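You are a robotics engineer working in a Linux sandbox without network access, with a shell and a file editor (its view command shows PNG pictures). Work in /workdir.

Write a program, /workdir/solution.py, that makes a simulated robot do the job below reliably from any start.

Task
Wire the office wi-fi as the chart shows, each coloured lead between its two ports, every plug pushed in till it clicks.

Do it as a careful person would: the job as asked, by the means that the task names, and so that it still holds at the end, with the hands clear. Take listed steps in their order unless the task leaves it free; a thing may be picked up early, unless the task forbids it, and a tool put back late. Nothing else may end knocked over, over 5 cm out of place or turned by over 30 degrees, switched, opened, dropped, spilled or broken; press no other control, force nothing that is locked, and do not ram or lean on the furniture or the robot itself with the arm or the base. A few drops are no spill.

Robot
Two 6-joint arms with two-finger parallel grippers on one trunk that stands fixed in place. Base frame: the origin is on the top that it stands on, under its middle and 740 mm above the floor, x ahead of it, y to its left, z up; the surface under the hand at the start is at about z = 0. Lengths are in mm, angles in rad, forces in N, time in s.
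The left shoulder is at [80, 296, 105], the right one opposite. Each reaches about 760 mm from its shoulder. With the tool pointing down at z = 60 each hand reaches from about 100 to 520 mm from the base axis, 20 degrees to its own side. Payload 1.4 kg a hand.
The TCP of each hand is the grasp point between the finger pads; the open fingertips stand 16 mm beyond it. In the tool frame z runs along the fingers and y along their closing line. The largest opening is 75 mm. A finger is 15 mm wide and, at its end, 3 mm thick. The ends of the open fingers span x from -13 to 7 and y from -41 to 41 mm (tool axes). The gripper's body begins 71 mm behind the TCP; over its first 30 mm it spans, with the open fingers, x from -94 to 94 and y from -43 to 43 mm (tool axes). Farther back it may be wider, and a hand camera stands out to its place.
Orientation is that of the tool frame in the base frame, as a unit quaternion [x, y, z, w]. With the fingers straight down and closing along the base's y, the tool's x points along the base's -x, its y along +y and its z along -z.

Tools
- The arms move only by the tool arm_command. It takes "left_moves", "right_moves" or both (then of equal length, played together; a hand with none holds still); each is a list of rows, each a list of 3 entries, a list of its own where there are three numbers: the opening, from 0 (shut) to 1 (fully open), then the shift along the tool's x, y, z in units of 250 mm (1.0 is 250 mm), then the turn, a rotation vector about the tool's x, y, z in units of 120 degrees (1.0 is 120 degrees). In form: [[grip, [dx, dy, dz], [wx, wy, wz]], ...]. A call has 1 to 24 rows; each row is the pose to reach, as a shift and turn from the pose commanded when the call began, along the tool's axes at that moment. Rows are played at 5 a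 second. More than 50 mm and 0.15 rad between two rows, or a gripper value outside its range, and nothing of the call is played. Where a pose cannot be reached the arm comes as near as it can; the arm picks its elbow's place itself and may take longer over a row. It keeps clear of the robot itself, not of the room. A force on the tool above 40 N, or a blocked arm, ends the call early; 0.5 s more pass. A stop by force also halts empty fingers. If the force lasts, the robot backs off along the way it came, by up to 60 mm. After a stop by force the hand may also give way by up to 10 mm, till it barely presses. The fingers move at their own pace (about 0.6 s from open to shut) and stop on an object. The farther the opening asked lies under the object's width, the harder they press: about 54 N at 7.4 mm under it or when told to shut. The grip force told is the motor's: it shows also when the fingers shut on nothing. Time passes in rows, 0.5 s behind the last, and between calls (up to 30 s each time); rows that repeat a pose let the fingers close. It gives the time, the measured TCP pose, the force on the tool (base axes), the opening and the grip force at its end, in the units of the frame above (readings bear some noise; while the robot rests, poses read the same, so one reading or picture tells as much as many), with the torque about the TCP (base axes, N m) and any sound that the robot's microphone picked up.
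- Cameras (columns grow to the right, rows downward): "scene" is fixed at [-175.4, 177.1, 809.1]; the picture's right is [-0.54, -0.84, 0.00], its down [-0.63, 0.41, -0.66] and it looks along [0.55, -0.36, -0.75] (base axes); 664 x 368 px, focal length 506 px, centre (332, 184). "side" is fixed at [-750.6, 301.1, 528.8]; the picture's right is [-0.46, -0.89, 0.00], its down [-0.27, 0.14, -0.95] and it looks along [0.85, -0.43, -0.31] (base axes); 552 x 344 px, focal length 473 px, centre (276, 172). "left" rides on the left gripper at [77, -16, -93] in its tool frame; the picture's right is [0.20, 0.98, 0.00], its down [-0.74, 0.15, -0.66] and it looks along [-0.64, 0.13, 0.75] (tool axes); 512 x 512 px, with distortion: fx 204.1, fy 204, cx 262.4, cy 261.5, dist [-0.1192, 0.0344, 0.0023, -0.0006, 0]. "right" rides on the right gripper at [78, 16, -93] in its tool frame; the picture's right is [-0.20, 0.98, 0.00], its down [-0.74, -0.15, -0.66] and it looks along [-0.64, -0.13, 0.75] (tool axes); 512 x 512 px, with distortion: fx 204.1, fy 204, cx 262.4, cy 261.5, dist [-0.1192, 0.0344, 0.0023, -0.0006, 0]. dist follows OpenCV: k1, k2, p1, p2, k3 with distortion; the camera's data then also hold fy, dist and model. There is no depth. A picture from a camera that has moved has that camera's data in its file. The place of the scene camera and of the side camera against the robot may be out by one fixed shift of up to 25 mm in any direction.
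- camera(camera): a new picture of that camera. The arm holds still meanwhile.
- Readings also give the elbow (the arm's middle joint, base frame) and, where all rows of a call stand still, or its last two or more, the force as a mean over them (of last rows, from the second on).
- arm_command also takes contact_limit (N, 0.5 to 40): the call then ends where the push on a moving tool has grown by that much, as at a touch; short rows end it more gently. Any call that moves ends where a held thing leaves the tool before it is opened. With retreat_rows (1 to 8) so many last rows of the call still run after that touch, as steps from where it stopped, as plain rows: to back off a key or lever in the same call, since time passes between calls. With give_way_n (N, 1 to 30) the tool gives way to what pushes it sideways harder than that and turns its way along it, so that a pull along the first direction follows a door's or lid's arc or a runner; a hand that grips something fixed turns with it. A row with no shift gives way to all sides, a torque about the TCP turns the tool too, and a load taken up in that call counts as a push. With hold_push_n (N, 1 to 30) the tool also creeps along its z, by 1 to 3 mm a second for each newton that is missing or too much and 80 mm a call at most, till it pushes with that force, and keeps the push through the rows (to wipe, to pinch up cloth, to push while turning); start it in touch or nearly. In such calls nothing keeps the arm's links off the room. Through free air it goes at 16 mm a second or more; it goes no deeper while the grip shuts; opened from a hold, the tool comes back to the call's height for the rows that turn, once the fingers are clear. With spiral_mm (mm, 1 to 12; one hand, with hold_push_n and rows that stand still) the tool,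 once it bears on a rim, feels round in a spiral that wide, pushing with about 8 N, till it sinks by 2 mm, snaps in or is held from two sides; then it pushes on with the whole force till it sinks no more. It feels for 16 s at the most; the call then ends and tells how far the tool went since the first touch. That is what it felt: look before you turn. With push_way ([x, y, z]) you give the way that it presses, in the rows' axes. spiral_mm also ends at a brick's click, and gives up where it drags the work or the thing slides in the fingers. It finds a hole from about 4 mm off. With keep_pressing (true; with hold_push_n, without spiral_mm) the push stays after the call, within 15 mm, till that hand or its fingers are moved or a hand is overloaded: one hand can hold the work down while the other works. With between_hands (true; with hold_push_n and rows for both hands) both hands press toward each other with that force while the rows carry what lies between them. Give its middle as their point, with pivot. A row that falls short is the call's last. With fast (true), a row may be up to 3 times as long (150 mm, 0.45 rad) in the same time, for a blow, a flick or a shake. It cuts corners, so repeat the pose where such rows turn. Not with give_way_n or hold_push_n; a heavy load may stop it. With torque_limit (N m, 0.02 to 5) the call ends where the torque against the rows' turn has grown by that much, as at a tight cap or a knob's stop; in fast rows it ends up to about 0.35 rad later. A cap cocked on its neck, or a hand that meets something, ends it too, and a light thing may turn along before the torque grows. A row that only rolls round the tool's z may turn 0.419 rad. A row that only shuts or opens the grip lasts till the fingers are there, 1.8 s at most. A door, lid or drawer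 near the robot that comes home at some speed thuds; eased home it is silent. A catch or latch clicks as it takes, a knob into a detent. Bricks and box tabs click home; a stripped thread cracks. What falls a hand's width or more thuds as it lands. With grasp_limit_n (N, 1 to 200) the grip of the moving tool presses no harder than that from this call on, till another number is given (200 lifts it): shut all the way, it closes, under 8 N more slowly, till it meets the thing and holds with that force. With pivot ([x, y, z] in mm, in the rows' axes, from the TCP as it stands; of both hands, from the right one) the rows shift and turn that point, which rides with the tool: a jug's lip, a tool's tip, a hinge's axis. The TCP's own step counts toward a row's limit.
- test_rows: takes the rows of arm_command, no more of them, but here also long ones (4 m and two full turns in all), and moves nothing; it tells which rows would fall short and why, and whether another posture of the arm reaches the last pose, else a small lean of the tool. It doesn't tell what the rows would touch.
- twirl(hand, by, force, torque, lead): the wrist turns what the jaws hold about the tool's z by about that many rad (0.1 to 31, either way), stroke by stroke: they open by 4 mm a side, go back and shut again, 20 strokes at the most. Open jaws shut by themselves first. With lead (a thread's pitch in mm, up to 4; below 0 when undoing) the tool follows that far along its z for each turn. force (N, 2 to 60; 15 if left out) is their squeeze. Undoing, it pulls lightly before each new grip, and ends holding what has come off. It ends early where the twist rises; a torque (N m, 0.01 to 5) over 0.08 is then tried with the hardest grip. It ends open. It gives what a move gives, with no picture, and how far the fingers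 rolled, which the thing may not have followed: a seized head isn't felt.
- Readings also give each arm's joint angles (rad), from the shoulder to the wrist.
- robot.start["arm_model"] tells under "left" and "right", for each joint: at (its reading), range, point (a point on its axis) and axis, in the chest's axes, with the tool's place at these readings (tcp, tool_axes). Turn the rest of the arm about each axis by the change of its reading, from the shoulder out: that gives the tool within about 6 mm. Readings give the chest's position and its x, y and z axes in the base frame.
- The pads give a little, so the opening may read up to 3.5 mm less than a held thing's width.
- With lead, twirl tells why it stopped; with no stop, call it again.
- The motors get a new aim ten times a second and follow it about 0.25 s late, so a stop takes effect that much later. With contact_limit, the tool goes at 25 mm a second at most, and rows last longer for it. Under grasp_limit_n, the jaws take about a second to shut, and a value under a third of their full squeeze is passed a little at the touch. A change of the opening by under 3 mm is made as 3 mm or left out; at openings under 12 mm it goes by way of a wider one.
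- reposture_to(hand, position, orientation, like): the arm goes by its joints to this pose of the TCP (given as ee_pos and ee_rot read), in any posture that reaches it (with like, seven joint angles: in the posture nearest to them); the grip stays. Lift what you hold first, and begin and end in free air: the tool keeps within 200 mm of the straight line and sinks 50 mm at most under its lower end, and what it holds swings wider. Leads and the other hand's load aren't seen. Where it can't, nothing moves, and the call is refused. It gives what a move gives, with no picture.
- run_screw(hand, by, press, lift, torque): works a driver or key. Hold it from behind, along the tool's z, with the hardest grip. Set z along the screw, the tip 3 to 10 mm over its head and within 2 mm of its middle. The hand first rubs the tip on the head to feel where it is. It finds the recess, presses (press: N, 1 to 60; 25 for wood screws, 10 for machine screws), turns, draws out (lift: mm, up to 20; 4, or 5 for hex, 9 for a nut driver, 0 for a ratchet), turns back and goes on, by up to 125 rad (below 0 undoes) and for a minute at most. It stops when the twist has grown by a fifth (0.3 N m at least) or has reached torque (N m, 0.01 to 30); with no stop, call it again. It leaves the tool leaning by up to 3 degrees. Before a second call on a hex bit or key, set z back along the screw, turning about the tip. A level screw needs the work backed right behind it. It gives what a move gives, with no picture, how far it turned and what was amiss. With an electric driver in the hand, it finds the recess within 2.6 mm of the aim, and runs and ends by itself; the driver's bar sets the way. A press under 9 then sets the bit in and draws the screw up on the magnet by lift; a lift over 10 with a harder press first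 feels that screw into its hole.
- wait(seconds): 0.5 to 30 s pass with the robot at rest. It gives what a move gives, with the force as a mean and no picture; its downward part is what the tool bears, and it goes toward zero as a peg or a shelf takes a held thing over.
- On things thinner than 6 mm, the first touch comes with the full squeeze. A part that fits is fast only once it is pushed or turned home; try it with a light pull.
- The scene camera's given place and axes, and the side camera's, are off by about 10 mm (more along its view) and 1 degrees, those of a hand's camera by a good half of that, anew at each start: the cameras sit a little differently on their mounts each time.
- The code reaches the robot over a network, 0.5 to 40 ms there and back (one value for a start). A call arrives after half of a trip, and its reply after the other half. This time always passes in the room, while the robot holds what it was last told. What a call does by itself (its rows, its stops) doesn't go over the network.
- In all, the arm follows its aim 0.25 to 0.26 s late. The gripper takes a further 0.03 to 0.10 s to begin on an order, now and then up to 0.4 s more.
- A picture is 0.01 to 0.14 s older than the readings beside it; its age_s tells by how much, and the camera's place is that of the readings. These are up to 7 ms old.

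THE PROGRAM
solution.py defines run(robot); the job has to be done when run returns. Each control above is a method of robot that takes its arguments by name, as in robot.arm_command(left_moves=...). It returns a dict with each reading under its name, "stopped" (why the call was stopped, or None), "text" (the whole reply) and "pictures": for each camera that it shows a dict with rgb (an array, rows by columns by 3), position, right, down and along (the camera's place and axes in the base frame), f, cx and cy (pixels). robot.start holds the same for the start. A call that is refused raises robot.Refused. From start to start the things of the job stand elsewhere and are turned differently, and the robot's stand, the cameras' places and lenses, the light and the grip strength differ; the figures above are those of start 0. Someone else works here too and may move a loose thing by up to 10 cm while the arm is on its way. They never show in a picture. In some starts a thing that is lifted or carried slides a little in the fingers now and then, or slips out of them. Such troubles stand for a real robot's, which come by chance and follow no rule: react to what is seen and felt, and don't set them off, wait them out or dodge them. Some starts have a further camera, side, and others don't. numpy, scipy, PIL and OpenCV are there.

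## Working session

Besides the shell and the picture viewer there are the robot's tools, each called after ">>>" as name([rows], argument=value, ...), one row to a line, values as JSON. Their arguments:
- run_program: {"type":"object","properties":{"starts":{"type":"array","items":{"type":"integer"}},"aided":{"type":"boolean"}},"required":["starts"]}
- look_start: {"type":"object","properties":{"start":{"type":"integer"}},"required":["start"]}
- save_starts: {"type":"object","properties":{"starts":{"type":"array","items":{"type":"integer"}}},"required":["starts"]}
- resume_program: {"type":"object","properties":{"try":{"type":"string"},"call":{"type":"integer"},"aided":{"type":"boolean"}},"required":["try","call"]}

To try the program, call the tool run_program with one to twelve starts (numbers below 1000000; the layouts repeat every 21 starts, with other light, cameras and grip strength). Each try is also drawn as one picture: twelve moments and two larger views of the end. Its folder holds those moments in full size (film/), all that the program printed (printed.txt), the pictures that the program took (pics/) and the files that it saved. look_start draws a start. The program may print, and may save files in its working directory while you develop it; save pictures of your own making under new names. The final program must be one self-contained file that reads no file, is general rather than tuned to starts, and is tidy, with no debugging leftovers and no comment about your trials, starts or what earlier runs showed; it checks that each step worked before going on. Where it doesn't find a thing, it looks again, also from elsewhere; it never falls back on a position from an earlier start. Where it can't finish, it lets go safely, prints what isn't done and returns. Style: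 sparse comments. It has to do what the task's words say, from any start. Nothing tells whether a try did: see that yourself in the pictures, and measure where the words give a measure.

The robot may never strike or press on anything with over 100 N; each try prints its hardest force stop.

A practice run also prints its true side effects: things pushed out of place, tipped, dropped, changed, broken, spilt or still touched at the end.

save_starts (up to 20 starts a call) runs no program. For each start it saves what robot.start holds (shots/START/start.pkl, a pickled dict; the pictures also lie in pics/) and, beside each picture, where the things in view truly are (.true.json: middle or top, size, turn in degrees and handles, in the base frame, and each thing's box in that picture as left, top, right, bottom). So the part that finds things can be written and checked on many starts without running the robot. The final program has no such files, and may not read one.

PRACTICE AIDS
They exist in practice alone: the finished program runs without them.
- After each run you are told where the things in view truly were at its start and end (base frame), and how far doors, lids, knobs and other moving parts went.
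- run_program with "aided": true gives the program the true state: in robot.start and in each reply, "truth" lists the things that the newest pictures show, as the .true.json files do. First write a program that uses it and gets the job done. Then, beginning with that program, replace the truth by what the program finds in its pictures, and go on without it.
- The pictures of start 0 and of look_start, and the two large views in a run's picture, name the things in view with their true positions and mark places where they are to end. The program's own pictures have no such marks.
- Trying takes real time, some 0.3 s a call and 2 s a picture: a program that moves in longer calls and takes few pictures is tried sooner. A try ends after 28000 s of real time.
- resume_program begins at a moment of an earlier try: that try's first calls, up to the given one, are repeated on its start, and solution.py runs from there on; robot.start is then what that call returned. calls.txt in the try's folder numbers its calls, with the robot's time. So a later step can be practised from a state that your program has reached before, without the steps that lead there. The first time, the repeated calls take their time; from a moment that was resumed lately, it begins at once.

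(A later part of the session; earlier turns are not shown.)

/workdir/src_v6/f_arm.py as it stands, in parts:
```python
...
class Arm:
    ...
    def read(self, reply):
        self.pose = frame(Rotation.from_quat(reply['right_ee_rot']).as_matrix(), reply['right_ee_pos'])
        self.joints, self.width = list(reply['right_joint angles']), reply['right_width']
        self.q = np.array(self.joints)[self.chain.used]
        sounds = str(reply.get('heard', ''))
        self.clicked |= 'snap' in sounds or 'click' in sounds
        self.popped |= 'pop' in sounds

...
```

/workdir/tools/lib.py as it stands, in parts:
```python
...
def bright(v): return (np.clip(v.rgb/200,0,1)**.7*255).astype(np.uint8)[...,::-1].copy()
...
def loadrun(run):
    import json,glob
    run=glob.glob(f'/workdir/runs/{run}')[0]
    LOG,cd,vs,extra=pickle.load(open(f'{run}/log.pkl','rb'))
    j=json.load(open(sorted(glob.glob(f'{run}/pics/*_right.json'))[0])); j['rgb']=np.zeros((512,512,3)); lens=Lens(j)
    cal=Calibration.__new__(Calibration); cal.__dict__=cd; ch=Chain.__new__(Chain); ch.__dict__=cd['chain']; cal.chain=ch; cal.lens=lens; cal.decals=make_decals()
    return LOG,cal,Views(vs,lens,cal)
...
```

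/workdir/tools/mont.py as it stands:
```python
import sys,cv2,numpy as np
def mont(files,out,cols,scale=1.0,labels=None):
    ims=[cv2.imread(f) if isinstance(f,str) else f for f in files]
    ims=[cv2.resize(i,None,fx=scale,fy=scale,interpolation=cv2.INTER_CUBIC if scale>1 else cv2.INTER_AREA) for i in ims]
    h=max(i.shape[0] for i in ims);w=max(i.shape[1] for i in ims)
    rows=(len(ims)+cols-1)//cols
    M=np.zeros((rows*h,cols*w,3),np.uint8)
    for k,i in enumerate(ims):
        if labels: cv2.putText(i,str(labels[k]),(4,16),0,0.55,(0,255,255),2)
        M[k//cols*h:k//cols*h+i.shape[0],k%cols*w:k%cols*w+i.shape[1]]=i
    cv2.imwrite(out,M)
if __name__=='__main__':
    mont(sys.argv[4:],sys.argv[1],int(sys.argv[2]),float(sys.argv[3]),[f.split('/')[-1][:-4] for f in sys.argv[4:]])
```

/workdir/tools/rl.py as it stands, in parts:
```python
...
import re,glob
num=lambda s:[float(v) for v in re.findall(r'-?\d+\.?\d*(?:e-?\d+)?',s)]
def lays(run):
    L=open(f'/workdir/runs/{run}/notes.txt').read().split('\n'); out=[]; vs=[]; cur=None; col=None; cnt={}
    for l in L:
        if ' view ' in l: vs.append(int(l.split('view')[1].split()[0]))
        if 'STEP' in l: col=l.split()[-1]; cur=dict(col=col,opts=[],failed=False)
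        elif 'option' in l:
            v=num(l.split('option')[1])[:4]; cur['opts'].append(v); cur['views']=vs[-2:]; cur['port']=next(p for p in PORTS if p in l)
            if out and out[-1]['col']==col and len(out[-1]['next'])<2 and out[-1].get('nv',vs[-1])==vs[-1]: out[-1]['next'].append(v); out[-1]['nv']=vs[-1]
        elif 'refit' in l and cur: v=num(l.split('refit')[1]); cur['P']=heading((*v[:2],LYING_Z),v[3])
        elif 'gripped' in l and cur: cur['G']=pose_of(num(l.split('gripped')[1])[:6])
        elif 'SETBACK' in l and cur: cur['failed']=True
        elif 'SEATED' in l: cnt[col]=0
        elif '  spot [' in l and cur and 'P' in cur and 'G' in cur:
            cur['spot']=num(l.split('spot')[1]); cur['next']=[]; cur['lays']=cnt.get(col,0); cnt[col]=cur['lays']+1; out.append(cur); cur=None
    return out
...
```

View /workdir/view/a.png

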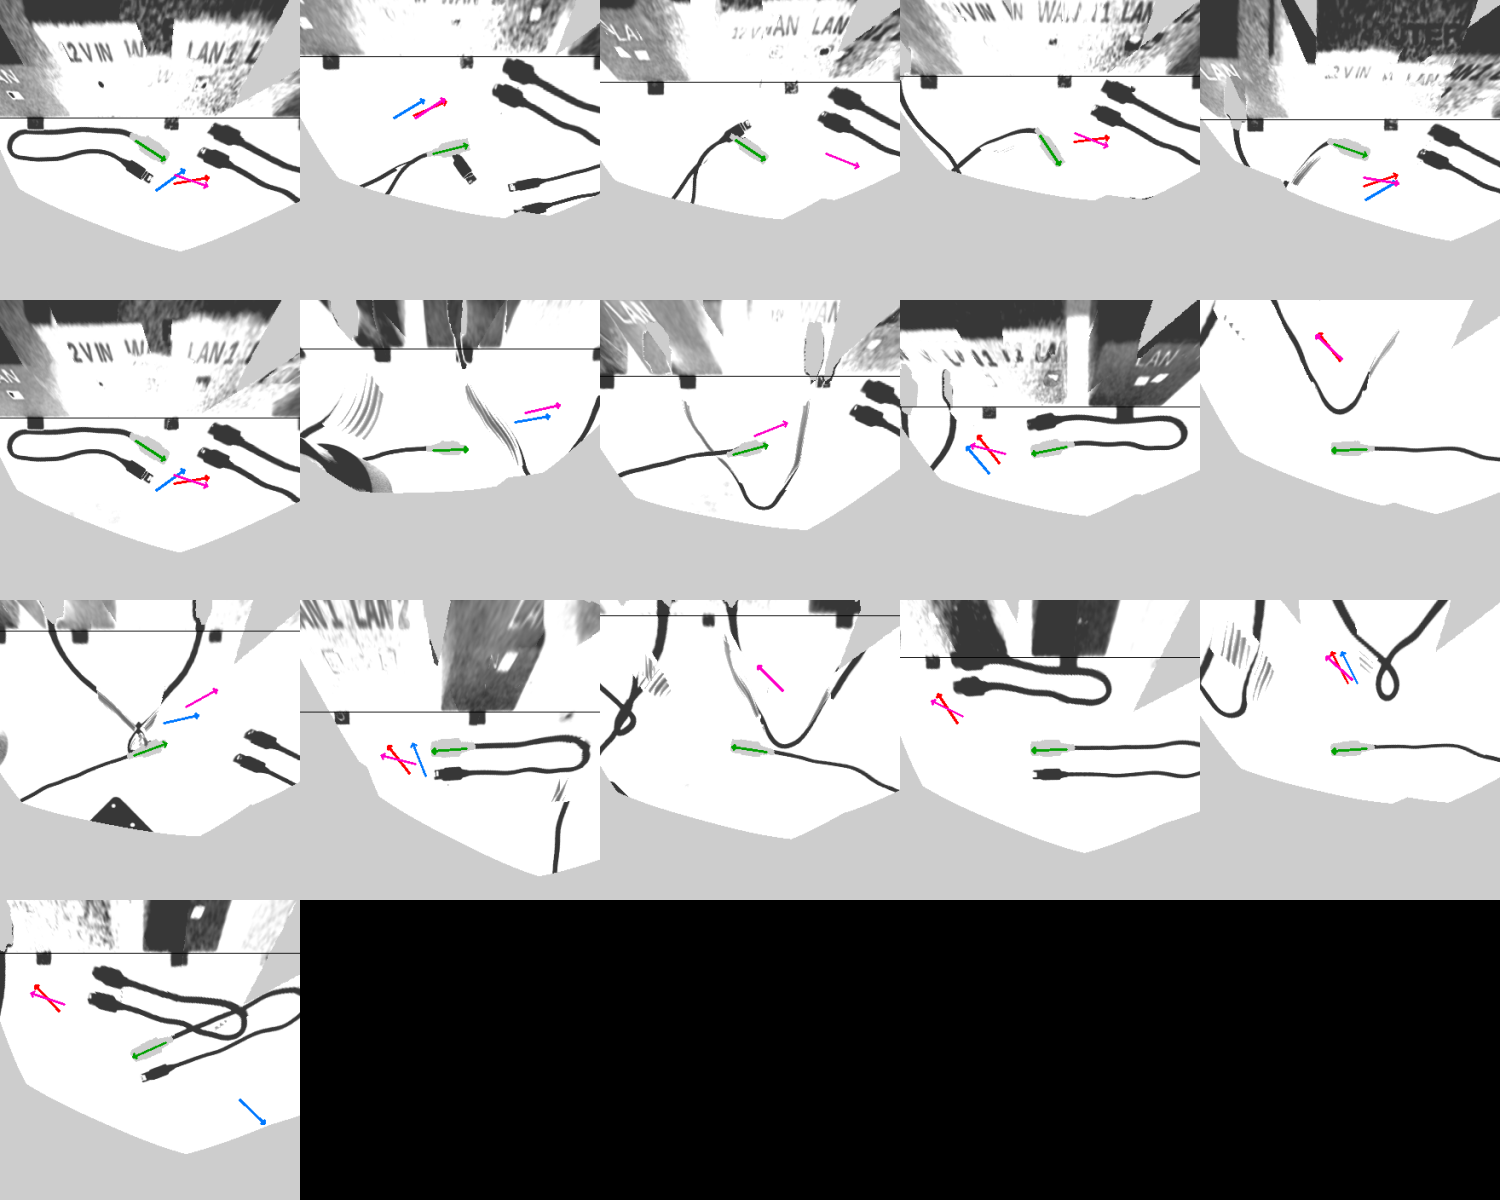

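```bash
cd /workdir/tools; ./build.sh z_dev.py
```

```text
built 2077
```

>>> run_program(starts=[147,168,153,174,164,185,159,180])

```text
start 147: the program ran to its end; ended at 578 s after 390 calls; force stops 0; side effects: none; picture: runs/031_start147/film.png
truly, at the start (base frame, mm): red lead middle [160.0, -60.0, 4.0]; red plug middle [162.0, -197.0, 6.0], turned -173.0 degrees; red plug middle [200.0, -191.0, 6.0], turned -170.0 degrees; yellow lead middle [118.0, -87.0, 5.0]; yellow plug middle [241.0, -104.0, 7.0], turned -91.0 degrees; yellow plug middle [228.0, -77.0, 6.0], turned -104.0 degrees; blue lead middle [488.0, -296.0, 3.0]; blue plug middle [394.0, -252.0, 6.0], turned 80.0 degrees; blue plug middle [400.0, -214.0, 6.0], turned 80.0 degrees; green lead middle [337.0, -316.0, 3.0]; green plug middle [279.0, -189.0, 6.0], turned 17.0 degrees; green plug middle [315.0, -178.0, 6.0], turned 17.0 degrees; wiring chart middle [519.0, 33.0, 163.0], turned -42.0 degrees
truly, at the end (base frame, mm): red lead middle [183.0, -80.0, 44.0]; red plug middle [300.0, -88.0, 37.0], turned -45.0 degrees; red plug middle [132.0, 80.0, 38.0], turned -39.0 degrees; yellow lead middle [196.0, -87.0, 34.0]; yellow plug middle [338.0, -123.0, 38.0], turned -49.0 degrees; yellow plug middle [217.0, -2.0, 38.0], turned -47.0 degrees; blue lead middle [375.0, -290.0, 24.0]; blue plug middle [500.0, -285.0, 38.0], turned -45.0 degrees; blue plug middle [378.0, -162.0, 38.0], turned -45.0 degrees; green lead middle [417.0, -372.0, 18.0]; green plug middle [416.0, -200.0, 38.0], turned -45.0 degrees; green plug middle [592.0, -377.0, 38.0], turned -45.0 degrees; wiring chart middle [519.0, 33.0, 163.0], turned -42.0 degrees
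Setback: the plug did not go home.
All four leads are plugged in.

start 168: the program ran to its end; ended at 414 s after 279 calls; force stops 0; side effects: none; picture: runs/031_start168/film.png
truly, at the start (base frame, mm): red lead middle [160.0, -60.0, 4.0]; red plug middle [162.0, -197.0, 6.0], turned -173.0 degrees; red plug middle [200.0, -191.0, 6.0], turned -170.0 degrees; yellow lead middle [118.0, -87.0, 5.0]; yellow plug middle [241.0, -104.0, 7.0], turned -91.0 degrees; yellow plug middle [228.0, -77.0, 6.0], turned -104.0 degrees; blue lead middle [488.0, -296.0, 3.0]; blue plug middle [394.0, -252.0, 6.0], turned 80.0 degrees; blue plug middle [400.0, -214.0, 6.0], turned 80.0 degrees; green lead middle [337.0, -316.0, 3.0]; green plug middle [279.0, -189.0, 6.0], turned 17.0 degrees; green plug middle [315.0, -178.0, 6.0], turned 17.0 degrees; wiring chart middle [519.0, 33.0, 163.0], turned -42.0 degrees
truly, at the end (base frame, mm): red lead middle [148.0, -43.0, 26.0]; red plug middle [299.0, -87.0, 38.0], turned -48.0 degrees; red plug middle [132.0, 81.0, 38.0], turned -41.0 degrees; yellow lead middle [199.0, -76.0, 35.0]; yellow plug middle [340.0, -124.0, 38.0], turned -46.0 degrees; yellow plug middle [217.0, -2.0, 38.0], turned -47.0 degrees; blue lead middle [375.0, -290.0, 24.0]; blue plug middle [500.0, -284.0, 38.0], turned -45.0 degrees; blue plug middle [378.0, -162.0, 38.0], turned -45.0 degrees; green lead middle [417.0, -372.0, 18.0]; green plug middle [416.0, -200.0, 38.0], turned -45.0 degrees; green plug middle [592.0, -377.0, 38.0], turned -45.0 degrees; wiring chart middle [519.0, 33.0, 163.0], turned -42.0 degrees
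All four leads are plugged in.

start 153: the program ran to its end; ended at 507 s after 397 calls; force stops 0; side effects: none; picture: runs/031_start153/film.png
truly, at the start (base frame, mm): red lead middle [189.0, -141.0, 3.0]; red plug middle [211.0, -277.0, 6.0], turned -162.0 degrees; red plug middle [247.0, -265.0, 6.0], turned -160.0 degrees; yellow lead middle [232.0, -120.0, 5.0]; yellow plug middle [297.0, -220.0, 6.0], turned -139.0 degrees; yellow plug middle [318.0, -201.0, 6.0], turned -142.0 degrees; blue lead middle [455.0, -346.0, 4.0]; blue plug middle [379.0, -254.0, 6.0], turned 32.0 degrees; blue plug middle [411.0, -235.0, 6.0], turned 29.0 degrees; green lead middle [496.0, -414.0, 3.0]; green plug middle [361.0, -378.0, 6.0], turned 66.0 degrees; green plug middle [377.0, -346.0, 7.0], turned 69.0 degrees; wiring chart middle [541.0, 17.0, 163.0], turned -45.0 degrees
truly, at the end (base frame, mm): red lead middle [143.0, -83.0, 20.0]; red plug middle [300.0, -88.0, 39.0], turned -45.0 degrees; red plug middle [131.0, 82.0, 38.0], turned -44.0 degrees; yellow lead middle [201.0, -140.0, 20.0]; yellow plug middle [339.0, -124.0, 38.0], turned -46.0 degrees; yellow plug middle [217.0, -2.0, 38.0], turned -45.0 degrees; blue lead middle [368.0, -305.0, 20.0]; blue plug middle [378.0, -162.0, 38.0], turned -45.0 degrees; blue plug middle [500.0, -285.0, 39.0], turned -45.0 degrees; green lead middle [407.0, -410.0, 17.0]; green plug middle [217.0, -500.0, 7.0], turned -60.0 degrees; green plug middle [592.0, -377.0, 38.0], turned -45.0 degrees; wiring chart middle [541.0, 17.0, 163.0], turned -45.0 degrees
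Setback: no loose plug found.
Setback: the cord is not where it was seen.
Setback: no free way.
Setback: no loose plug found.
Setback: the cord is not where it was seen.
Setback: no free way.
Setback: no loose plug found.
Setback: the cord is not where it was seen.
Setback: no free way.
Not done: no plug is home in router LAN 2.

start 174: the program ran to its end; ended at 897 s after 696 calls; force stops 0; side effects: none; picture: runs/031_start174/film.png
truly, at the start (base frame, mm): red lead middle [189.0, -141.0, 3.0]; red plug middle [211.0, -277.0, 6.0], turned -162.0 degrees; red plug middle [247.0, -265.0, 6.0], turned -160.0 degrees; yellow lead middle [232.0, -120.0, 5.0]; yellow plug middle [297.0, -220.0, 6.0], turned -139.0 degrees; yellow plug middle [318.0, -201.0, 6.0], turned -142.0 degrees; blue lead middle [455.0, -346.0, 4.0]; blue plug middle [379.0, -254.0, 6.0], turned 32.0 degrees; blue plug middle [411.0, -235.0, 6.0], turned 29.0 degrees; green lead middle [496.0, -414.0, 3.0]; green plug middle [361.0, -378.0, 6.0], turned 66.0 degrees; green plug middle [377.0, -346.0, 7.0], turned 69.0 degrees; wiring chart middle [541.0, 17.0, 163.0], turned -45.0 degrees
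truly, at the end (base frame, mm): red lead middle [143.0, -83.0, 20.0]; red plug middle [300.0, -88.0, 39.0], turned -45.0 degrees; red plug middle [131.0, 82.0, 38.0], turned -44.0 degrees; yellow lead middle [200.0, -139.0, 20.0]; yellow plug middle [339.0, -124.0, 38.0], turned -47.0 degrees; yellow plug middle [218.0, -2.0, 38.0], turned -45.0 degrees; blue lead middle [382.0, -306.0, 18.0]; blue plug middle [378.0, -164.0, 38.0], turned -41.0 degrees; blue plug middle [500.0, -285.0, 38.0], turned -45.0 degrees; green lead middle [443.0, -383.0, 20.0]; green plug middle [413.0, -339.0, 12.0], turned -40.0 degrees; green plug middle [592.0, -376.0, 38.0], turned -47.0 degrees; wiring chart middle [541.0, 17.0, 163.0], turned -45.0 degrees
Setback: the fingers shut on nothing.
Setback: the fingers shut on nothing.
Not done: no plug is home in router LAN 2.

start 164: the program ran to its end; ended at 1782 s after 1371 calls; force stops 0; side effects: none; picture: runs/031_start164/film.png
truly, at the start (base frame, mm): red lead middle [24.0, -141.0, 3.0]; red plug middle [151.0, -195.0, 6.0], turned -105.0 degrees; red plug middle [160.0, -158.0, 6.0], turned -105.0 degrees; yellow lead middle [182.0, -111.0, 3.0]; yellow plug middle [291.0, -161.0, 6.0], turned -106.0 degrees; yellow plug middle [301.0, -125.0, 6.0], turned -106.0 degrees; blue lead middle [509.0, -327.0, 3.0]; blue plug middle [404.0, -279.0, 6.0], turned 65.0 degrees; blue plug middle [420.0, -245.0, 6.0], turned 65.0 degrees; green lead middle [344.0, -307.0, 3.0]; green plug middle [209.0, -289.0, 6.0], turned 80.0 degrees; green plug middle [215.0, -252.0, 6.0], turned 80.0 degrees; wiring chart middle [541.0, 17.0, 163.0], turned -45.0 degrees
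truly, at the end (base frame, mm): red lead middle [162.0, -100.0, 16.0]; red plug middle [300.0, -88.0, 37.0], turned -43.0 degrees; red plug middle [132.0, 81.0, 38.0], turned -42.0 degrees; yellow lead middle [247.0, -129.0, 22.0]; yellow plug middle [338.0, -161.0, 13.0], turned -58.0 degrees; yellow plug middle [218.0, -3.0, 39.0], turned -43.0 degrees; blue lead middle [369.0, -279.0, 32.0]; blue plug middle [498.0, -285.0, 38.0], turned -50.0 degrees; blue plug middle [378.0, -163.0, 38.0], turned -42.0 degrees; green lead middle [401.0, -305.0, 16.0]; green plug middle [202.0, -256.0, 8.0], turned -169.0 degrees; green plug middle [591.0, -377.0, 38.0], turned -48.0 degrees; wiring chart middle [541.0, 17.0, 163.0], turned -45.0 degrees
Setback: the plug is not where it was seen.
Setback: the plug is not where it was seen.
Setback: the fingers met something on their way down.
Setback: the plug is not where it was seen.
Setback: no free place for the plug.
Setback: the fingers shut on nothing.
Setback: the plug is not where it was seen.
Setback: the plug is not where it was seen.
Setback: no free way.
Setback: the cord is not where it was seen.
Setback: the fingers shut on nothing.
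Setback: the fingers shut on nothing.
Setback: the fingers met something on their way down.
Setback: the fingers met something on their way down.
Setback: the fingers met something on their way down.
Not done: no plug is home in router WAN, router LAN 2.

start 185: the program ran to its end; ended at 1749 s after 1401 calls; force stops 0; side effects: none; picture: runs/031_start185/film.png
truly, at the start (base frame, mm): red lead middle [24.0, -141.0, 3.0]; red plug middle [151.0, -195.0, 6.0], turned -105.0 degrees; red plug middle [160.0, -158.0, 6.0], turned -105.0 degrees; yellow lead middle [182.0, -111.0, 3.0]; yellow plug middle [291.0, -161.0, 6.0], turned -106.0 degrees; yellow plug middle [301.0, -125.0, 6.0], turned -106.0 degrees; blue lead middle [509.0, -327.0, 3.0]; blue plug middle [404.0, -279.0, 6.0], turned 65.0 degrees; blue plug middle [420.0, -245.0, 6.0], turned 65.0 degrees; green lead middle [344.0, -307.0, 3.0]; green plug middle [209.0, -289.0, 6.0], turned 80.0 degrees; green plug middle [215.0, -252.0, 6.0], turned 80.0 degrees; wiring chart middle [541.0, 17.0, 163.0], turned -45.0 degrees
truly, at the end (base frame, mm): red lead middle [129.0, -88.0, 17.0]; red plug middle [299.0, -87.0, 37.0], turned -46.0 degrees; red plug middle [132.0, 81.0, 38.0], turned -43.0 degrees; yellow lead middle [242.0, -202.0, 11.0]; yellow plug middle [184.0, -43.0, 8.0], turned -104.0 degrees; yellow plug middle [389.0, -196.0, 17.0], turned 159.0 degrees; blue lead middle [402.0, -287.0, 18.0]; blue plug middle [264.0, -214.0, 9.0], turned -146.0 degrees; blue plug middle [500.0, -285.0, 38.0], turned -46.0 degrees; green lead middle [408.0, -347.0, 18.0]; green plug middle [416.0, -200.0, 38.0], turned -45.0 degrees; green plug middle [592.0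, -376.0, 38.0], turned -47.0 degrees; wiring chart middle [541.0, 17.0, 163.0], turned -45.0 degrees
Setback: the plug did not go home.
Setback: the arm was stopped on its way.
Setback: no room for the hand at the plug.
Setback: the fingers met something on their way down.
Setback: the fingers met something on their way down.
Setback: the fingers met something on their way down.
Setback: the fingers met something on their way down.
Setback: something else is between the fingers.
Not done: no plug is home in fibre modem LAN, router WAN, router LAN 1.

start 159: the program ran to its end; ended at 478 s after 267 calls; force stops 0; side effects: none; picture: runs/031_start159/film.png
truly, at the start (base frame, mm): red lead middle [160.0, -14.0, 3.0]; red plug middle [197.0, -147.0, 6.0], turned -157.0 degrees; red plug middle [232.0, -132.0, 6.0], turned -157.0 degrees; yellow lead middle [270.0, -20.0, 3.0]; yellow plug middle [312.0, -119.0, 6.0], turned -168.0 degrees; yellow plug middle [349.0, -111.0, 6.0], turned -168.0 degrees; blue lead middle [462.0, -289.0, 3.0]; blue plug middle [403.0, -186.0, 6.0], turned 20.0 degrees; blue plug middle [438.0, -173.0, 6.0], turned 19.0 degrees; green lead middle [439.0, -379.0, 3.0]; green plug middle [312.0, -325.0, 6.0], turned 60.0 degrees; green plug middle [331.0, -292.0, 6.0], turned 57.0 degrees; wiring chart middle [575.0, 50.0, 163.0], turned -45.0 degrees
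truly, at the end (base frame, mm): red lead middle [162.0, -48.0, 27.0]; red plug middle [336.0, -52.0, 38.0], turned -45.0 degrees; red plug middle [167.0, 117.0, 38.0], turned -45.0 degrees; yellow lead middle [247.0, -112.0, 20.0]; yellow plug middle [375.0, -89.0, 38.0], turned -45.0 degrees; yellow plug middle [253.0, 33.0, 38.0], turned -45.0 degrees; blue lead middle [408.0, -255.0, 22.0]; blue plug middle [536.0, -249.0, 38.0], turned -46.0 degrees; blue plug middle [413.0, -127.0, 38.0], turned -45.0 degrees; green lead middle [454.0, -338.0, 19.0]; green plug middle [452.0, -165.0, 38.0], turned -45.0 degrees; green plug middle [627.0, -341.0, 37.0], turned -46.0 degrees; wiring chart middle [575.0, 50.0, 163.0], turned -45.0 degrees
All four leads are plugged in.

start 180: the program ran to its end; ended at 686 s after 343 calls; force stops 2, the hardest at 43 N; side effects: none; picture: runs/031_start180/film.png
truly, at the start (base frame, mm): red lead middle [160.0, -14.0, 3.0]; red plug middle [197.0, -147.0, 6.0], turned -157.0 degrees; red plug middle [232.0, -132.0, 6.0], turned -157.0 degrees; yellow lead middle [270.0, -20.0, 3.0]; yellow plug middle [312.0, -119.0, 6.0], turned -168.0 degrees; yellow plug middle [349.0, -111.0, 6.0], turned -168.0 degrees; blue lead middle [462.0, -289.0, 3.0]; blue plug middle [403.0, -186.0, 6.0], turned 20.0 degrees; blue plug middle [438.0, -173.0, 6.0], turned 19.0 degrees; green lead middle [439.0, -379.0, 3.0]; green plug middle [312.0, -325.0, 6.0], turned 60.0 degrees; green plug middle [331.0, -292.0, 6.0], turned 57.0 degrees; wiring chart middle [575.0, 50.0, 163.0], turned -45.0 degrees
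truly, at the end (base frame, mm): red lead middle [163.0, -48.0, 31.0]; red plug middle [336.0, -52.0, 39.0], turned -152.0 degrees; red plug middle [167.0, 117.0, 38.0], turned -45.0 degrees; yellow lead middle [247.0, -112.0, 20.0]; yellow plug middle [375.0, -89.0, 38.0], turned -45.0 degrees; yellow plug middle [253.0, 33.0, 38.0], turned -45.0 degrees; blue lead middle [408.0, -255.0, 21.0]; blue plug middle [536.0, -249.0, 38.0], turned -45.0 degrees; blue plug middle [413.0, -127.0, 38.0], turned -45.0 degrees; green lead middle [454.0, -339.0, 19.0]; green plug middle [452.0, -165.0, 38.0], turned -45.0 degrees; green plug middle [628.0, -341.0, 38.0], turned -45.0 degrees; wiring chart middle [575.0, 50.0, 163.0], turned -45.0 degrees
Setback: a pose is out of reach.
Setback in putting down: the arm was stopped on its way.
All four leads are plugged in.
```

```bash
cd /workdir/tools; cat > st.py <<'E'
# compact story with positions: st.py RUN [from colour]
import sys,re
num=lambda s:[float(v) for v in re.findall(r'-?\d+\.?\d*(?:e-?\d+)?',s)]
L=open('/workdir/runs/'+sys.argv[1]+'/notes.txt').read().split('\n'); out=[];v=0;on=len(sys.argv)<3
for l in L:
    if ' view ' in l: v=int(l.split('view')[1].split()[0])
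    if 'STEP' in l:
        on|=len(sys.argv)>2 and sys.argv[2] in l
        if on: out.append('| '+l.split()[-1][0].upper()+str(v+1))
    if not on: continue
    if 'refit' in l: n=num(l.split('refit')[1]); out.append('(%d,%d,%d)%d'%(*n[:3],n[3]))
    elif 'gripped' in l: n=num(l.split('asked')[1]); out.append('g%d/%d w%d'%(n[0],abs(n[3]),n[-1]))
    elif '  spot [' in l: n=num(l.split('spot')[1]); out.append('>(%d,%d)%d/%d'%(*n[:3],n[4]))
    elif 'SEATED' in l: out.append('OK' if 'True' in l else 'held?')
    elif 'SETBACK' in l: out.append('!'+l.split('SETBACK')[1][1:22].replace('the ',''))
    elif 'heard' in l and 'pop' in l: out.append('POP')
    elif 'pinch' in l: out.append('pinch')
print(' '.join(out)[:int(sys.argv[3]) if len(sys.argv)>3 else 900])
E
for r in 153 174 164 185; do echo == $r; python st.py 031_start$r green 800; done
```

```text
== 153
| G26 (156,-141,7)-156 g0/180 w12 >(6,-66)133/162 | G29 (5,-71,6)157 g-12/0 w12 OK | B33 (104,-42,7)163 g-11/8 w12 OK | B37 (144,-86,7)163 g-11/16 w13 OK | G42 !no loose plug found pinch !cord is not where !no free way | G65 !no loose plug found pinch !cord is not where !no free way | G88 !no loose plug found pinch !cord is not where !no free way
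== 174
| G26 (156,-142,7)-156 g0/180 w12 >(6,-67)133/162 | G29 (5,-69,6)155 g-12/0 w12 OK | B33 (105,-41,7)163 g-11/8 w13 OK | B37 (143,-89,7)160 g-10/8 w13 OK | G42 (144,-264,4)-143 g0/180 w10 >(114,-114)116/145 | G46 (79,-151,6)149 g-11/8 w10 >(94,-91)131/131 | G53 (56,-154,7)158 g-11/8 w11 >(116,-79)124/124 | G62 (72,-126,7)144 g-11/0 w11 >(132,-81)117/117 | G66 (81,-120,7)143 g-11/0 w11 g-11/0 w10 >(51,-120)119/138 | G70 (41,-131,6)149 g-11/0 w11 >(41,-101)141/141 | G73 (41,-107,7)139 g-11/0 w11 >(131,-77)103/103 | G76 (68,-139,7)156 g-11/8 w11 >(128,-79)125/125 | G88 (82,-136,7)152 g-10/0 w11 >(52,-121)108/137 | G92 (52,-125,6)141 g-11/0 w11 >(22,-95)140/140 | G95 (39,-112,6)139 g-11/0 w11 >(144,-82)97/97 | G98 (75,-127,7)144 g-11/0 w11 >(15,-82)144/144 | G102 (45,-113,7)138 g-11/0 w11 >(15,
== 164
| G21 (-24,-190,7)-144 g0/180 w12 >(-159,-70)174/174 | G24 (-159,-83,12)178 g0/180 w13 >(-159,-113)-171/-171 | G27 (-157,-115,12)-170 g0/180 w12 >(-157,-55)168/168 | G30 (-161,-76,11)176 g0/180 w12 >(-251,-91)-179/-179 | G33 (-236,-87,9)178 g19/180 w12 >(-206,-87)178/178 | G36 (-209,-89,10)176 g-19/180 w12 >(-254,-89)177/177 | G39 (-250,-89,8)179 g-11/0 w13 OK | B43 (116,-40,6)-160 g6/180 w13 >(41,-55)-178/-168 | B46 (43,-55,6)-164 g6/180 w12 >(13,-55)-182/-173 | B49 (16,-58,6)-165 g0/180 w12 >(-133,-88)-197/-178 | B52 (-139,-117,11)-164 g0/180 w13 >(-244,-87)-177/-177 | B56 (-228,-92,6)-167 !plug is not where | B59 (-229,-96,7)-170 !plug is not where | B62 (-224,-105,9)-171 !fingers met somet | B65 POP (-220,-114,4)177 !plug is not where held? | B74 (-213,-122,8)-174 g-12/0 w10 g-12/0 w10
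== 185
| G28 (-24,-188,6)-146 g0/180 w13 >(-159,-68)173/173 | G31 (-157,-76,10)175 g0/180 w13 >(-247,-106)-176/-176 | G34 (-215,-165,7)-154 g-11/0 w12 POP OK | B44 (117,-39,5)-160 g6/180 w12 >(42,-54)-178/-168 | B47 (44,-54,6)-163 g6/180 w12 >(-30,-69)-195/-176 | B50 (-25,-71,5)-161 g-9/24 w12 OK | B54 (46,-107,5)-158 g0/180 w12 >(-28,-62)-222/-192 | B57 (15,-92,7)-170 g0/180 w11 >(-29,-62)134/164 | B61 (13,-90,5)-169 g0/180 w11 >(-31,-60)-225/-196 | B65 (6,-75,5)-178 g-10/16 w11 >(-38,-90)-249/-201 | B68 (24,-138,6)-159 g0/180 w16 >(-35,-78)134/163 !arm was stopped o | B72 (11,-129,7)-170 g0/180 w16 >(-18,-69)140/159 | B75 (-11,-71,7)173 !no room for hand  | B78 (-10,-71,7)172 g-10/0 w11 >(-10,-101)-251/-203 | G81 (15,-228,6)-166 g0/180 w12 >(-14,-153)124/153 | G84 (-11,-145,6)-179 g0/180 w13 >(
```

```bash
cd /workdir/tools; python - <<'E'
import cv2,numpy as np
from lib import *
ims=[]
for r,ids in (('153',(29,32,33,42,43)),('153',(44,45,46,47,48)),('174',(33,42,43,46,53))):
    LOG,cal,V=loadrun('031_start'+r); row=[]
    for i in ids:
        v=V[i]; im=cv2.resize(bright(v)[0:380],None,fx=.6,fy=.6,interpolation=cv2.INTER_AREA); cv2.putText(im,'%s:%d (%d,%d)'%(r,i,*v.C[:2,3]),(3,14),0,.45,(255,255,255),1); row.append(im)
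    ims.append(np.hstack(row))
cv2.imwrite('/workdir/view/a.png',np.vstack(ims))
E
grep "found green" ../runs/031_start153/notes.txt | sed -n '3,15p' | cut -c1-110 | sed 's/  */ /g'
```

```text
[186] found green near [ 168.24 -175.97] []
[188] found green near [160 -70] []
[190] found green near [300 -70] []
[192] found green near [ 160 -210] [array([230.57, -94.05, 6.02, -3.12])]
[198] found green near [ 300 -210] []
[200] found green near [ 20 -70] []
[202] found green near [ 20 -210] []
[204] found green near [-120 -70] []
[206] found green near [-120 -210] []
[208] found green near [-260 -70] []
[212] found green near [-260 -210] []
[243] found green near [ 168.24 -175.97] []
[245] found green near [160 -70] []
```

View /workdir/view/a.png

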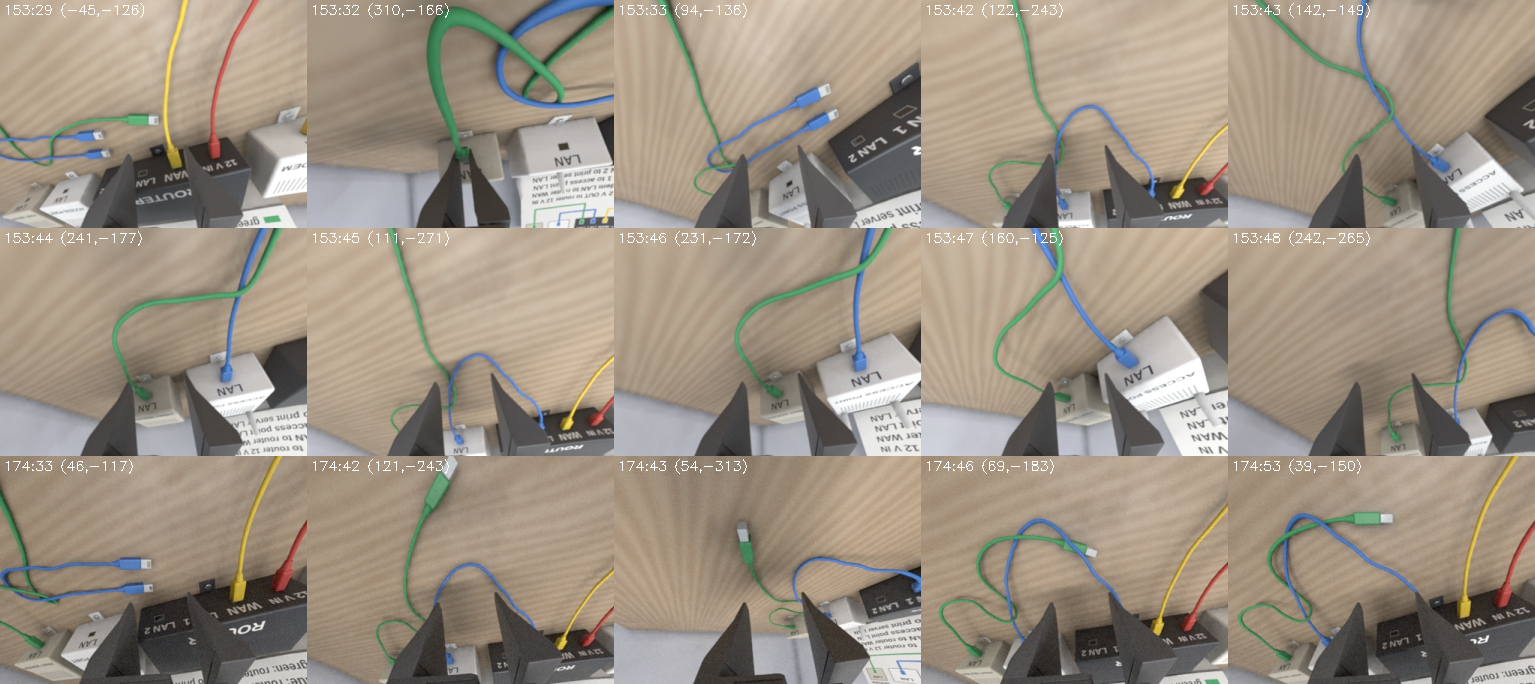

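```bash
cd /workdir; ls; wc -l src/*; diff -r src src_v6
```

```text
__pycache__
dev_v6.py
final_v1.py
old
pics
runs
shots
solution.py
src
src_v1
src_v2
src_v3
src_v4
src_v5
src_v6
start0
tools
view
   134 src/a_geom.py
   124 src/b_cam.py
   160 src/c_row.py
   161 src/d_calib.py
   422 src/e_plug.py
   321 src/f_arm.py
   166 src/g_grip.py
   547 src/h_job.py
    17 src/x_resume.py
    11 src/x_set.py
    17 src/y_probe.py
    42 src/z_dev.py
  2122 total
diff -r src/g_grip.py src_v6/g_grip.py
105,111c105
< def wound(colour, P):
<     """A plug's heading, counted so that turning it from there to its port's leaves no loop in its lead."""
<     middle = 90 + 70 * np.sign(PORTS[CHART[colour][0]][0])
<     return middle + wrap(yaw_of(P) - middle)
< 
< 
< def choose_spot(hand, surround, colour, P, G, lean, extra):
---
> def choose_spot(hand, surround, P, G, lean, extra):
121c115
<         return sum(w * surround.at(taken, middles + ahead * d) for d, w in ((26, 0.7), (12, 1), (0, 1.5), (-15, 1), (-32, 0.6), (-48, 0.4))), ahead
---
>         return sum(w * surround.at(taken, middles + ahead * d) for d, w in ((26, 0.7), (12, 1), (0, 1.5), (-15, 1))), ahead
130,132c124
<     turn, before = numbers_of(G)[3], hand.azimuth(P[:2, 3])
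<     wrist = wrap(laid + turn - azimuth)
<     swing = wound(colour, P) - before + wrist - wrap(yaw_of(P) + turn - before) - (laid - rests)
---
>     swing = wrap(rests - azimuth)
135c127
<     costs[np.abs(wrist) > 150] = np.inf
---
>     costs[np.abs(wrap(laid - azimuth + numbers_of(G)[3])) > 150] = np.inf
diff -r src/h_job.py src_v6/h_job.py
204,206d203
<             beneath = any(norm(Q[:2, 3] - P[:2, 3]) < 40 and Q[2, 3] > P[2, 3] + 2.5 for Q in plugs)
<             # The wrist cannot turn through the direction of the arm's base, and the other way round makes a loop.
<             looping = abs(wound(colour, P) - self.hand.azimuth(P[:2, 3])) > 180
208c205
<             def penalty(grip, tried=tried, looping=looping):
---
>             def penalty(grip, tried=tried):
210c207
<                 return 0.25 * alike + 0.9 * (looping and abs(grip.turn) < 90) + 0.03 * min(len(failures), 4) * self.random.random()
---
>                 return 0.25 * alike + 0.03 * min(len(failures), 4) * self.random.random()
216c213
<             picks.append((cost + 0.2 * k + 0.6 * beneath, Pick(colour, ports[0], P, grip, surround)))
---
>             picks.append((cost + 0.2 * k, Pick(colour, ports[0], P, grip, surround)))
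268a266
>         self.look()  #D
302c300
<         Q = choose_spot(hand, pick.surround, pick.colour, pick.P, pick.G, port_leans(hand, pick.port)[0], extra)
---
>         Q = choose_spot(hand, pick.surround, pick.P, pick.G, port_leans(hand, pick.port)[0], extra)
353a352
>         self.look()  #D
```

```bash
cd /workdir; cat src/g_grip.py
```

```text
# ---------------------------------------------------------------- choosing grips and places

TIP_HEIGHT = 1.7
PORT_LEANS, LEAST_LEAN, MOST_LEAN = (33, 38, 29, 41), 21, 47
# A laid plug lines up with so much of its cord, but for a share of the twist that it was given.
LEG, KEPT_TWIST = 160.0, 0.35


def seat(port, tilt=0.0):
    """The pose of a plug that is home in this port."""
    return heading((PORTS[port][0], -HALF_BODY, PORT_Z), 90, 0, tilt)


class Grip:
    """A way to take a lying plug, `station` along it or its cord; with a direct one it goes straight to its port."""

    def __init__(self, station=-2, lean=0, turn=0, tilt=0, opening=24, aside=0, direct=False, place=None):
        self.station, self.lean, self.turn, self.tilt, self.opening, self.aside, self.direct = station, lean, turn, tilt, opening, aside, direct
        self.on_cord = place is not None
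        self.place = place if self.on_cord else shift(station, 0, 0)
        self.bearing = station, lean, turn, tilt

    @property
    def pose(self):
        """The tool in the plug's frame, with its lowest fingertip just over the desk."""
        G, depth = pose_of((0, 0, 0, self.turn, self.lean, self.tilt)), 2.6 if self.on_cord else LYING_Z - TIP_HEIGHT
        tips = apply(G, np.vstack([finger(side, self.opening)[4:6] for side in (-1, 1)]))
        return self.place @ shift(-tips[:, 0].mean(), self.aside - tips[:, 1].mean(), -tips[:, 2].min() - depth) @ G

    def at(self, P):
        T = P @ self.pose
        tips = apply(T, np.vstack([finger(side, self.opening)[4:6] for side in (-1, 1)]))
        return shift(0, 0, max((not self.on_cord) * (TIP_HEIGHT - 0.5) - tips[:, 2].min(), 0)) @ T

    def rolled(self, tilt):
        return Grip(self.station, self.lean, self.turn, tilt, 22 + abs(self.turn) / 2.2, 0, self.direct)

    def held(self, P, T):
        """The tool in the frame of a plug that lay at P, once the pads have turned it square and drawn it to their middle."""
        A = P @ self.place
        y = T[:3, 1] * np.sign(T[:3, 1] @ A[:3, 1])
        z = np.cross(A[:3, 0], y) / norm(np.cross(A[:3, 0], y))
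        point = np.r_[A[:2, 3], max(A[2, 3], (not self.on_cord) * (LYING_Z + 4.5 * abs(y[2])))]
        return self.place @ inv(frame(np.c_[np.cross(y, z), y, z], point + y * (y @ (T[:3, 3] - point)))) @ T

    def footprint(self):
        """Points of the desk, in the plug's frame, that the fingers come down on or sweep over."""
        x, y = np.meshgrid(np.arange(-9, 9.1, 1.5), np.arange(-self.opening / 2 - 4, self.opening / 2 + 4.1, 1.0))
        points = apply(heading((0, self.aside, 0), self.turn), np.c_[x.ravel(), y.ravel(), 0 * x.ravel()])
        return apply(self.place, points[np.abs(points[:, 1]) > (5.5 if self.on_cord else 3)])


def plan_seat(hand, port, G):
    """The room left to the hand, and the plug's seat; a round plug is rolled to keep the hand off the mast."""
    options = []
    for tilt in (0, 15, 25, 35, 45) if PORTS[port][4] else (0,):
        S = seat(port, tilt)
        poses = [S @ G, S @ shift(-32, 0, 0) @ G, hand.eased(S @ LEAVING @ G)]
        joints = [hand.solve(T, 0.03) for T in poses]
        if all(q is not None for q in joints):
            options.append((min(10, 40 * (joints[0][2] - 0.6), *map(hand.post_clearance, poses)), S))
    return max(options, key=first, default=(-np.inf, None))


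def port_leans(hand, port):
    """The leans of a grip with which the hand gets to this port."""
    rooms = [plan_seat(hand, port, Grip(lean=lean).pose)[0] for lean in PORT_LEANS]
    return [lean for lean, room in zip(PORT_LEANS, rooms) if room >= max(rooms) - 3][:3]


def grip_options(leans, cord):
    """Grips with their cost: the square one on the body first, then those that only serve to lay the plug elsewhere."""
    jaws = [(28, 0, 0.0), (22, 0, 0.04), (22, 2, 0.08), (22, -2, 0.08), (18.5, 0, 0.12)]
    options = [(cost + abs(turn) / 80 + 0.02 * k + abs(tilt) / 40, Grip(-2, lean, turn, tilt, opening + abs(turn) / 2.2, aside, True))
               for k, lean in enumerate(leans) for turn in range(-24, 25, 8) for tilt in (0, -10, 10) for opening, aside, cost in jaws]
    stations = [(0, 0.4, jaws, None), (19, 0.55, jaws, None), (-20, 0.6, jaws + [(15, 0, 0.15)], None)]
    stations += [(station, 0.62 - station / 400, [(22, 0, 0.0), (14, 0, 0.06)], place) for station, place in cord.items()]
    for station, effort, openings, place in stations:
        for turn, lean in ((180, -15), (180, 0), (180, 20), (0, 0), (0, -15), (0, 20), (0, 35)):
            options += [(effort + cost + abs(lean) / 800 + abs(tilt) / 60, Grip(station, lean, turn, tilt, opening, aside, place=place))
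                        for tilt in (0, -10, 10, -20, 20) for opening, aside, cost in openings
                        if opening * abs(tilt) < (400 if place is None else 150)]
    return options


def choose_grip(hand, surround, P, options, penalty):
    """The cheapest grip that is in reach, with its cost; what lies where the fingers go adds to that."""
    P, steep, crowding, costs, reachable = lying(P), abs(P[2, 0]) > 0.2, {}, [], {}
    for cost, grip in options:
        key = grip.station, grip.turn % 180, grip.opening, grip.aside
        if key not in crowding:
            crowding[key] = surround.crowding(apply(P, grip.footprint()))
        costs.append((cost + crowding[key] + 0.7 * (steep and grip.direct) + penalty(grip), grip))
    for cost, grip in sorted(costs, key=first):
        T = P @ grip.pose
        if reachable.get(grip.bearing, True) and min(hand.clearance(T, grip.opening), hand.clearance(HOVER @ T, grip.opening)) > 3:
            reachable[grip.bearing] = hand.solve(T) is not None and hand.solve(HOVER @ T, 0.03) is not None and hand.gets_to(T, grip.opening)
            if reachable[grip.bearing]:
                return cost, grip
    return np.inf, None


def wound(colour, P):
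    """A plug's heading, counted so that turning it from there to its port's leaves no loop in its lead."""
    middle = 90 + 70 * np.sign(PORTS[CHART[colour][0]][0])
    return middle + wrap(yaw_of(P) - middle)


def choose_spot(hand, surround, colour, P, G, lean, extra):
    """A free place to lay a held plug so that a direct grip reaches it once its cord has sprung back."""
    x, y, taken = surround.x, surround.y, np.nan_to_num(surround.map, nan=0.1)
    local = apply(inv(lying(P)), np.dstack([x, y, 0 * x]))
    taken[(local[..., 0] > -90) & (local[..., 0] < 30) & (np.abs(local[..., 1]) < 10)] = 0
    taken[(y > -32) | (y < -300) | (np.abs(x - 30) > 330)] = 1
    taken = cv2.GaussianBlur(taken, (0, 0), 9 / surround.RES)

    def covered(middles, yaws):
        ahead = np.c_[np.cos(np.radians(yaws)), np.sin(np.radians(yaws))]
        return sum(w * surround.at(taken, middles + ahead * d) for d, w in ((26, 0.7), (12, 1), (0, 1.5), (-15, 1), (-32, 0.6), (-48, 0.4))), ahead

    dx, dy, twist = (a.ravel() for a in np.meshgrid(np.arange(-150, 151, 15), np.arange(-150, 151, 15), np.arange(-75, 76, 15)))
    spots = P[:2, 3] + np.c_[dx, dy]
    leg = spots - apply(lying(P), (-LEG, 0, 0))[:2]
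    along, stretch, azimuth = np.degrees(np.arctan2(leg[:, 1], leg[:, 0])), norm(leg, axis=1) - LEG, hand.azimuth(spots)
    laid, rests = along + twist, along + KEPT_TWIST * twist
    crowding, ahead = covered(spots, laid)
    ends = spots + 0.4 * np.c_[ahead[:, 1], -ahead[:, 0]] * (laid - rests)[:, None]
    turn, before = numbers_of(G)[3], hand.azimuth(P[:2, 3])
    wrist = wrap(laid + turn - azimuth)
    swing = wound(colour, P) - before + wrist - wrap(yaw_of(P) + turn - before) - (laid - rests)
    costs = (crowding + 2 * covered(ends, rests)[0] + np.hypot(dx, dy) / 400 + np.maximum(-stretch, 0) / 80
             + np.abs(twist) / 400 + np.maximum(np.abs(swing) - 85, 0) / 30 + extra(spots))
    costs[np.abs(wrist) > 150] = np.inf
    direct = Grip(lean=lean).pose
    for k in np.argsort(costs)[:600]:
        Q = heading((*spots[k], LYING_Z), laid[k])
        later = heading((*ends[k], LYING_Z), azimuth[k] + np.clip(swing[k], -90, 90)) @ direct
        if (np.isfinite(costs[k]) and hand.fits(Q @ G, 26, 8) and hand.fits(HOVER @ Q @ G, 26, 8, 0.03)
                and hand.fits(later, 28, 8) and hand.fits(HOVER @ later, 28, 8) and hand.gets_to(Q @ G, 26)):
            note('  spot', spots[k], 'yaw', round(laid[k]), 'swing', round(swing[k]), 'rests', round(rests[k]), 'cost', round(costs[k], 2))  #D
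            return Q
    return None


def viewpoints(hand, spot, earlier=None):
    """Poses from which the camera looks down on a spot, best first; if there is an earlier view, from another side."""
    azimuth, options = hand.azimuth(spot), []
    for yaw, lean, z in product(azimuth + np.arange(-90, 91, 15), (0, 10, 20, 32, 42), (75, 95, 120)):
        T = tool_pose((0, 0, z), yaw, lean)
        eye, axes = apply(T, hand.calibration.mount[:3, 3]), heading((0, 0, 0), yaw)[:3, :3]
        for ahead, aside in product((lean + 8, lean + 22), (-15, 15)):
            ray = axes @ [np.tan(np.radians(ahead)), np.tan(np.radians(aside)), -1]
            place = np.r_[spot - eye[2] * ray[:2], eye[2]]
            cost = eye[2] * norm(ray) / 110 + abs(ahead - 20) / 80 + abs(wrap(yaw - 90)) / 200 + abs(wrap(yaw - azimuth)) / 250
            cost += 0.5 * (lean > 40)
            cost += np.clip(place[1] + 15, 0, 40) / 20
            if earlier is None:
                cost += (lean + 22 - ahead) / 40
            else:
                other = np.r_[spot, 0] - earlier.C[:3, 3]
                parallax = ray / norm(ray) - other / norm(other)
                cost += 2 * max(0.45 - abs(parallax[0]), 0) + 3 * max(0.45 - norm(parallax), 0) + norm(place - earlier.C[:3, 3]) / 600
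            options.append((cost, shift(*(place - eye)) @ T))
    return (T for _, T in sorted(options, key=first) if hand.fits(T, VIEWING_OPENING, 12, 0.075))
```

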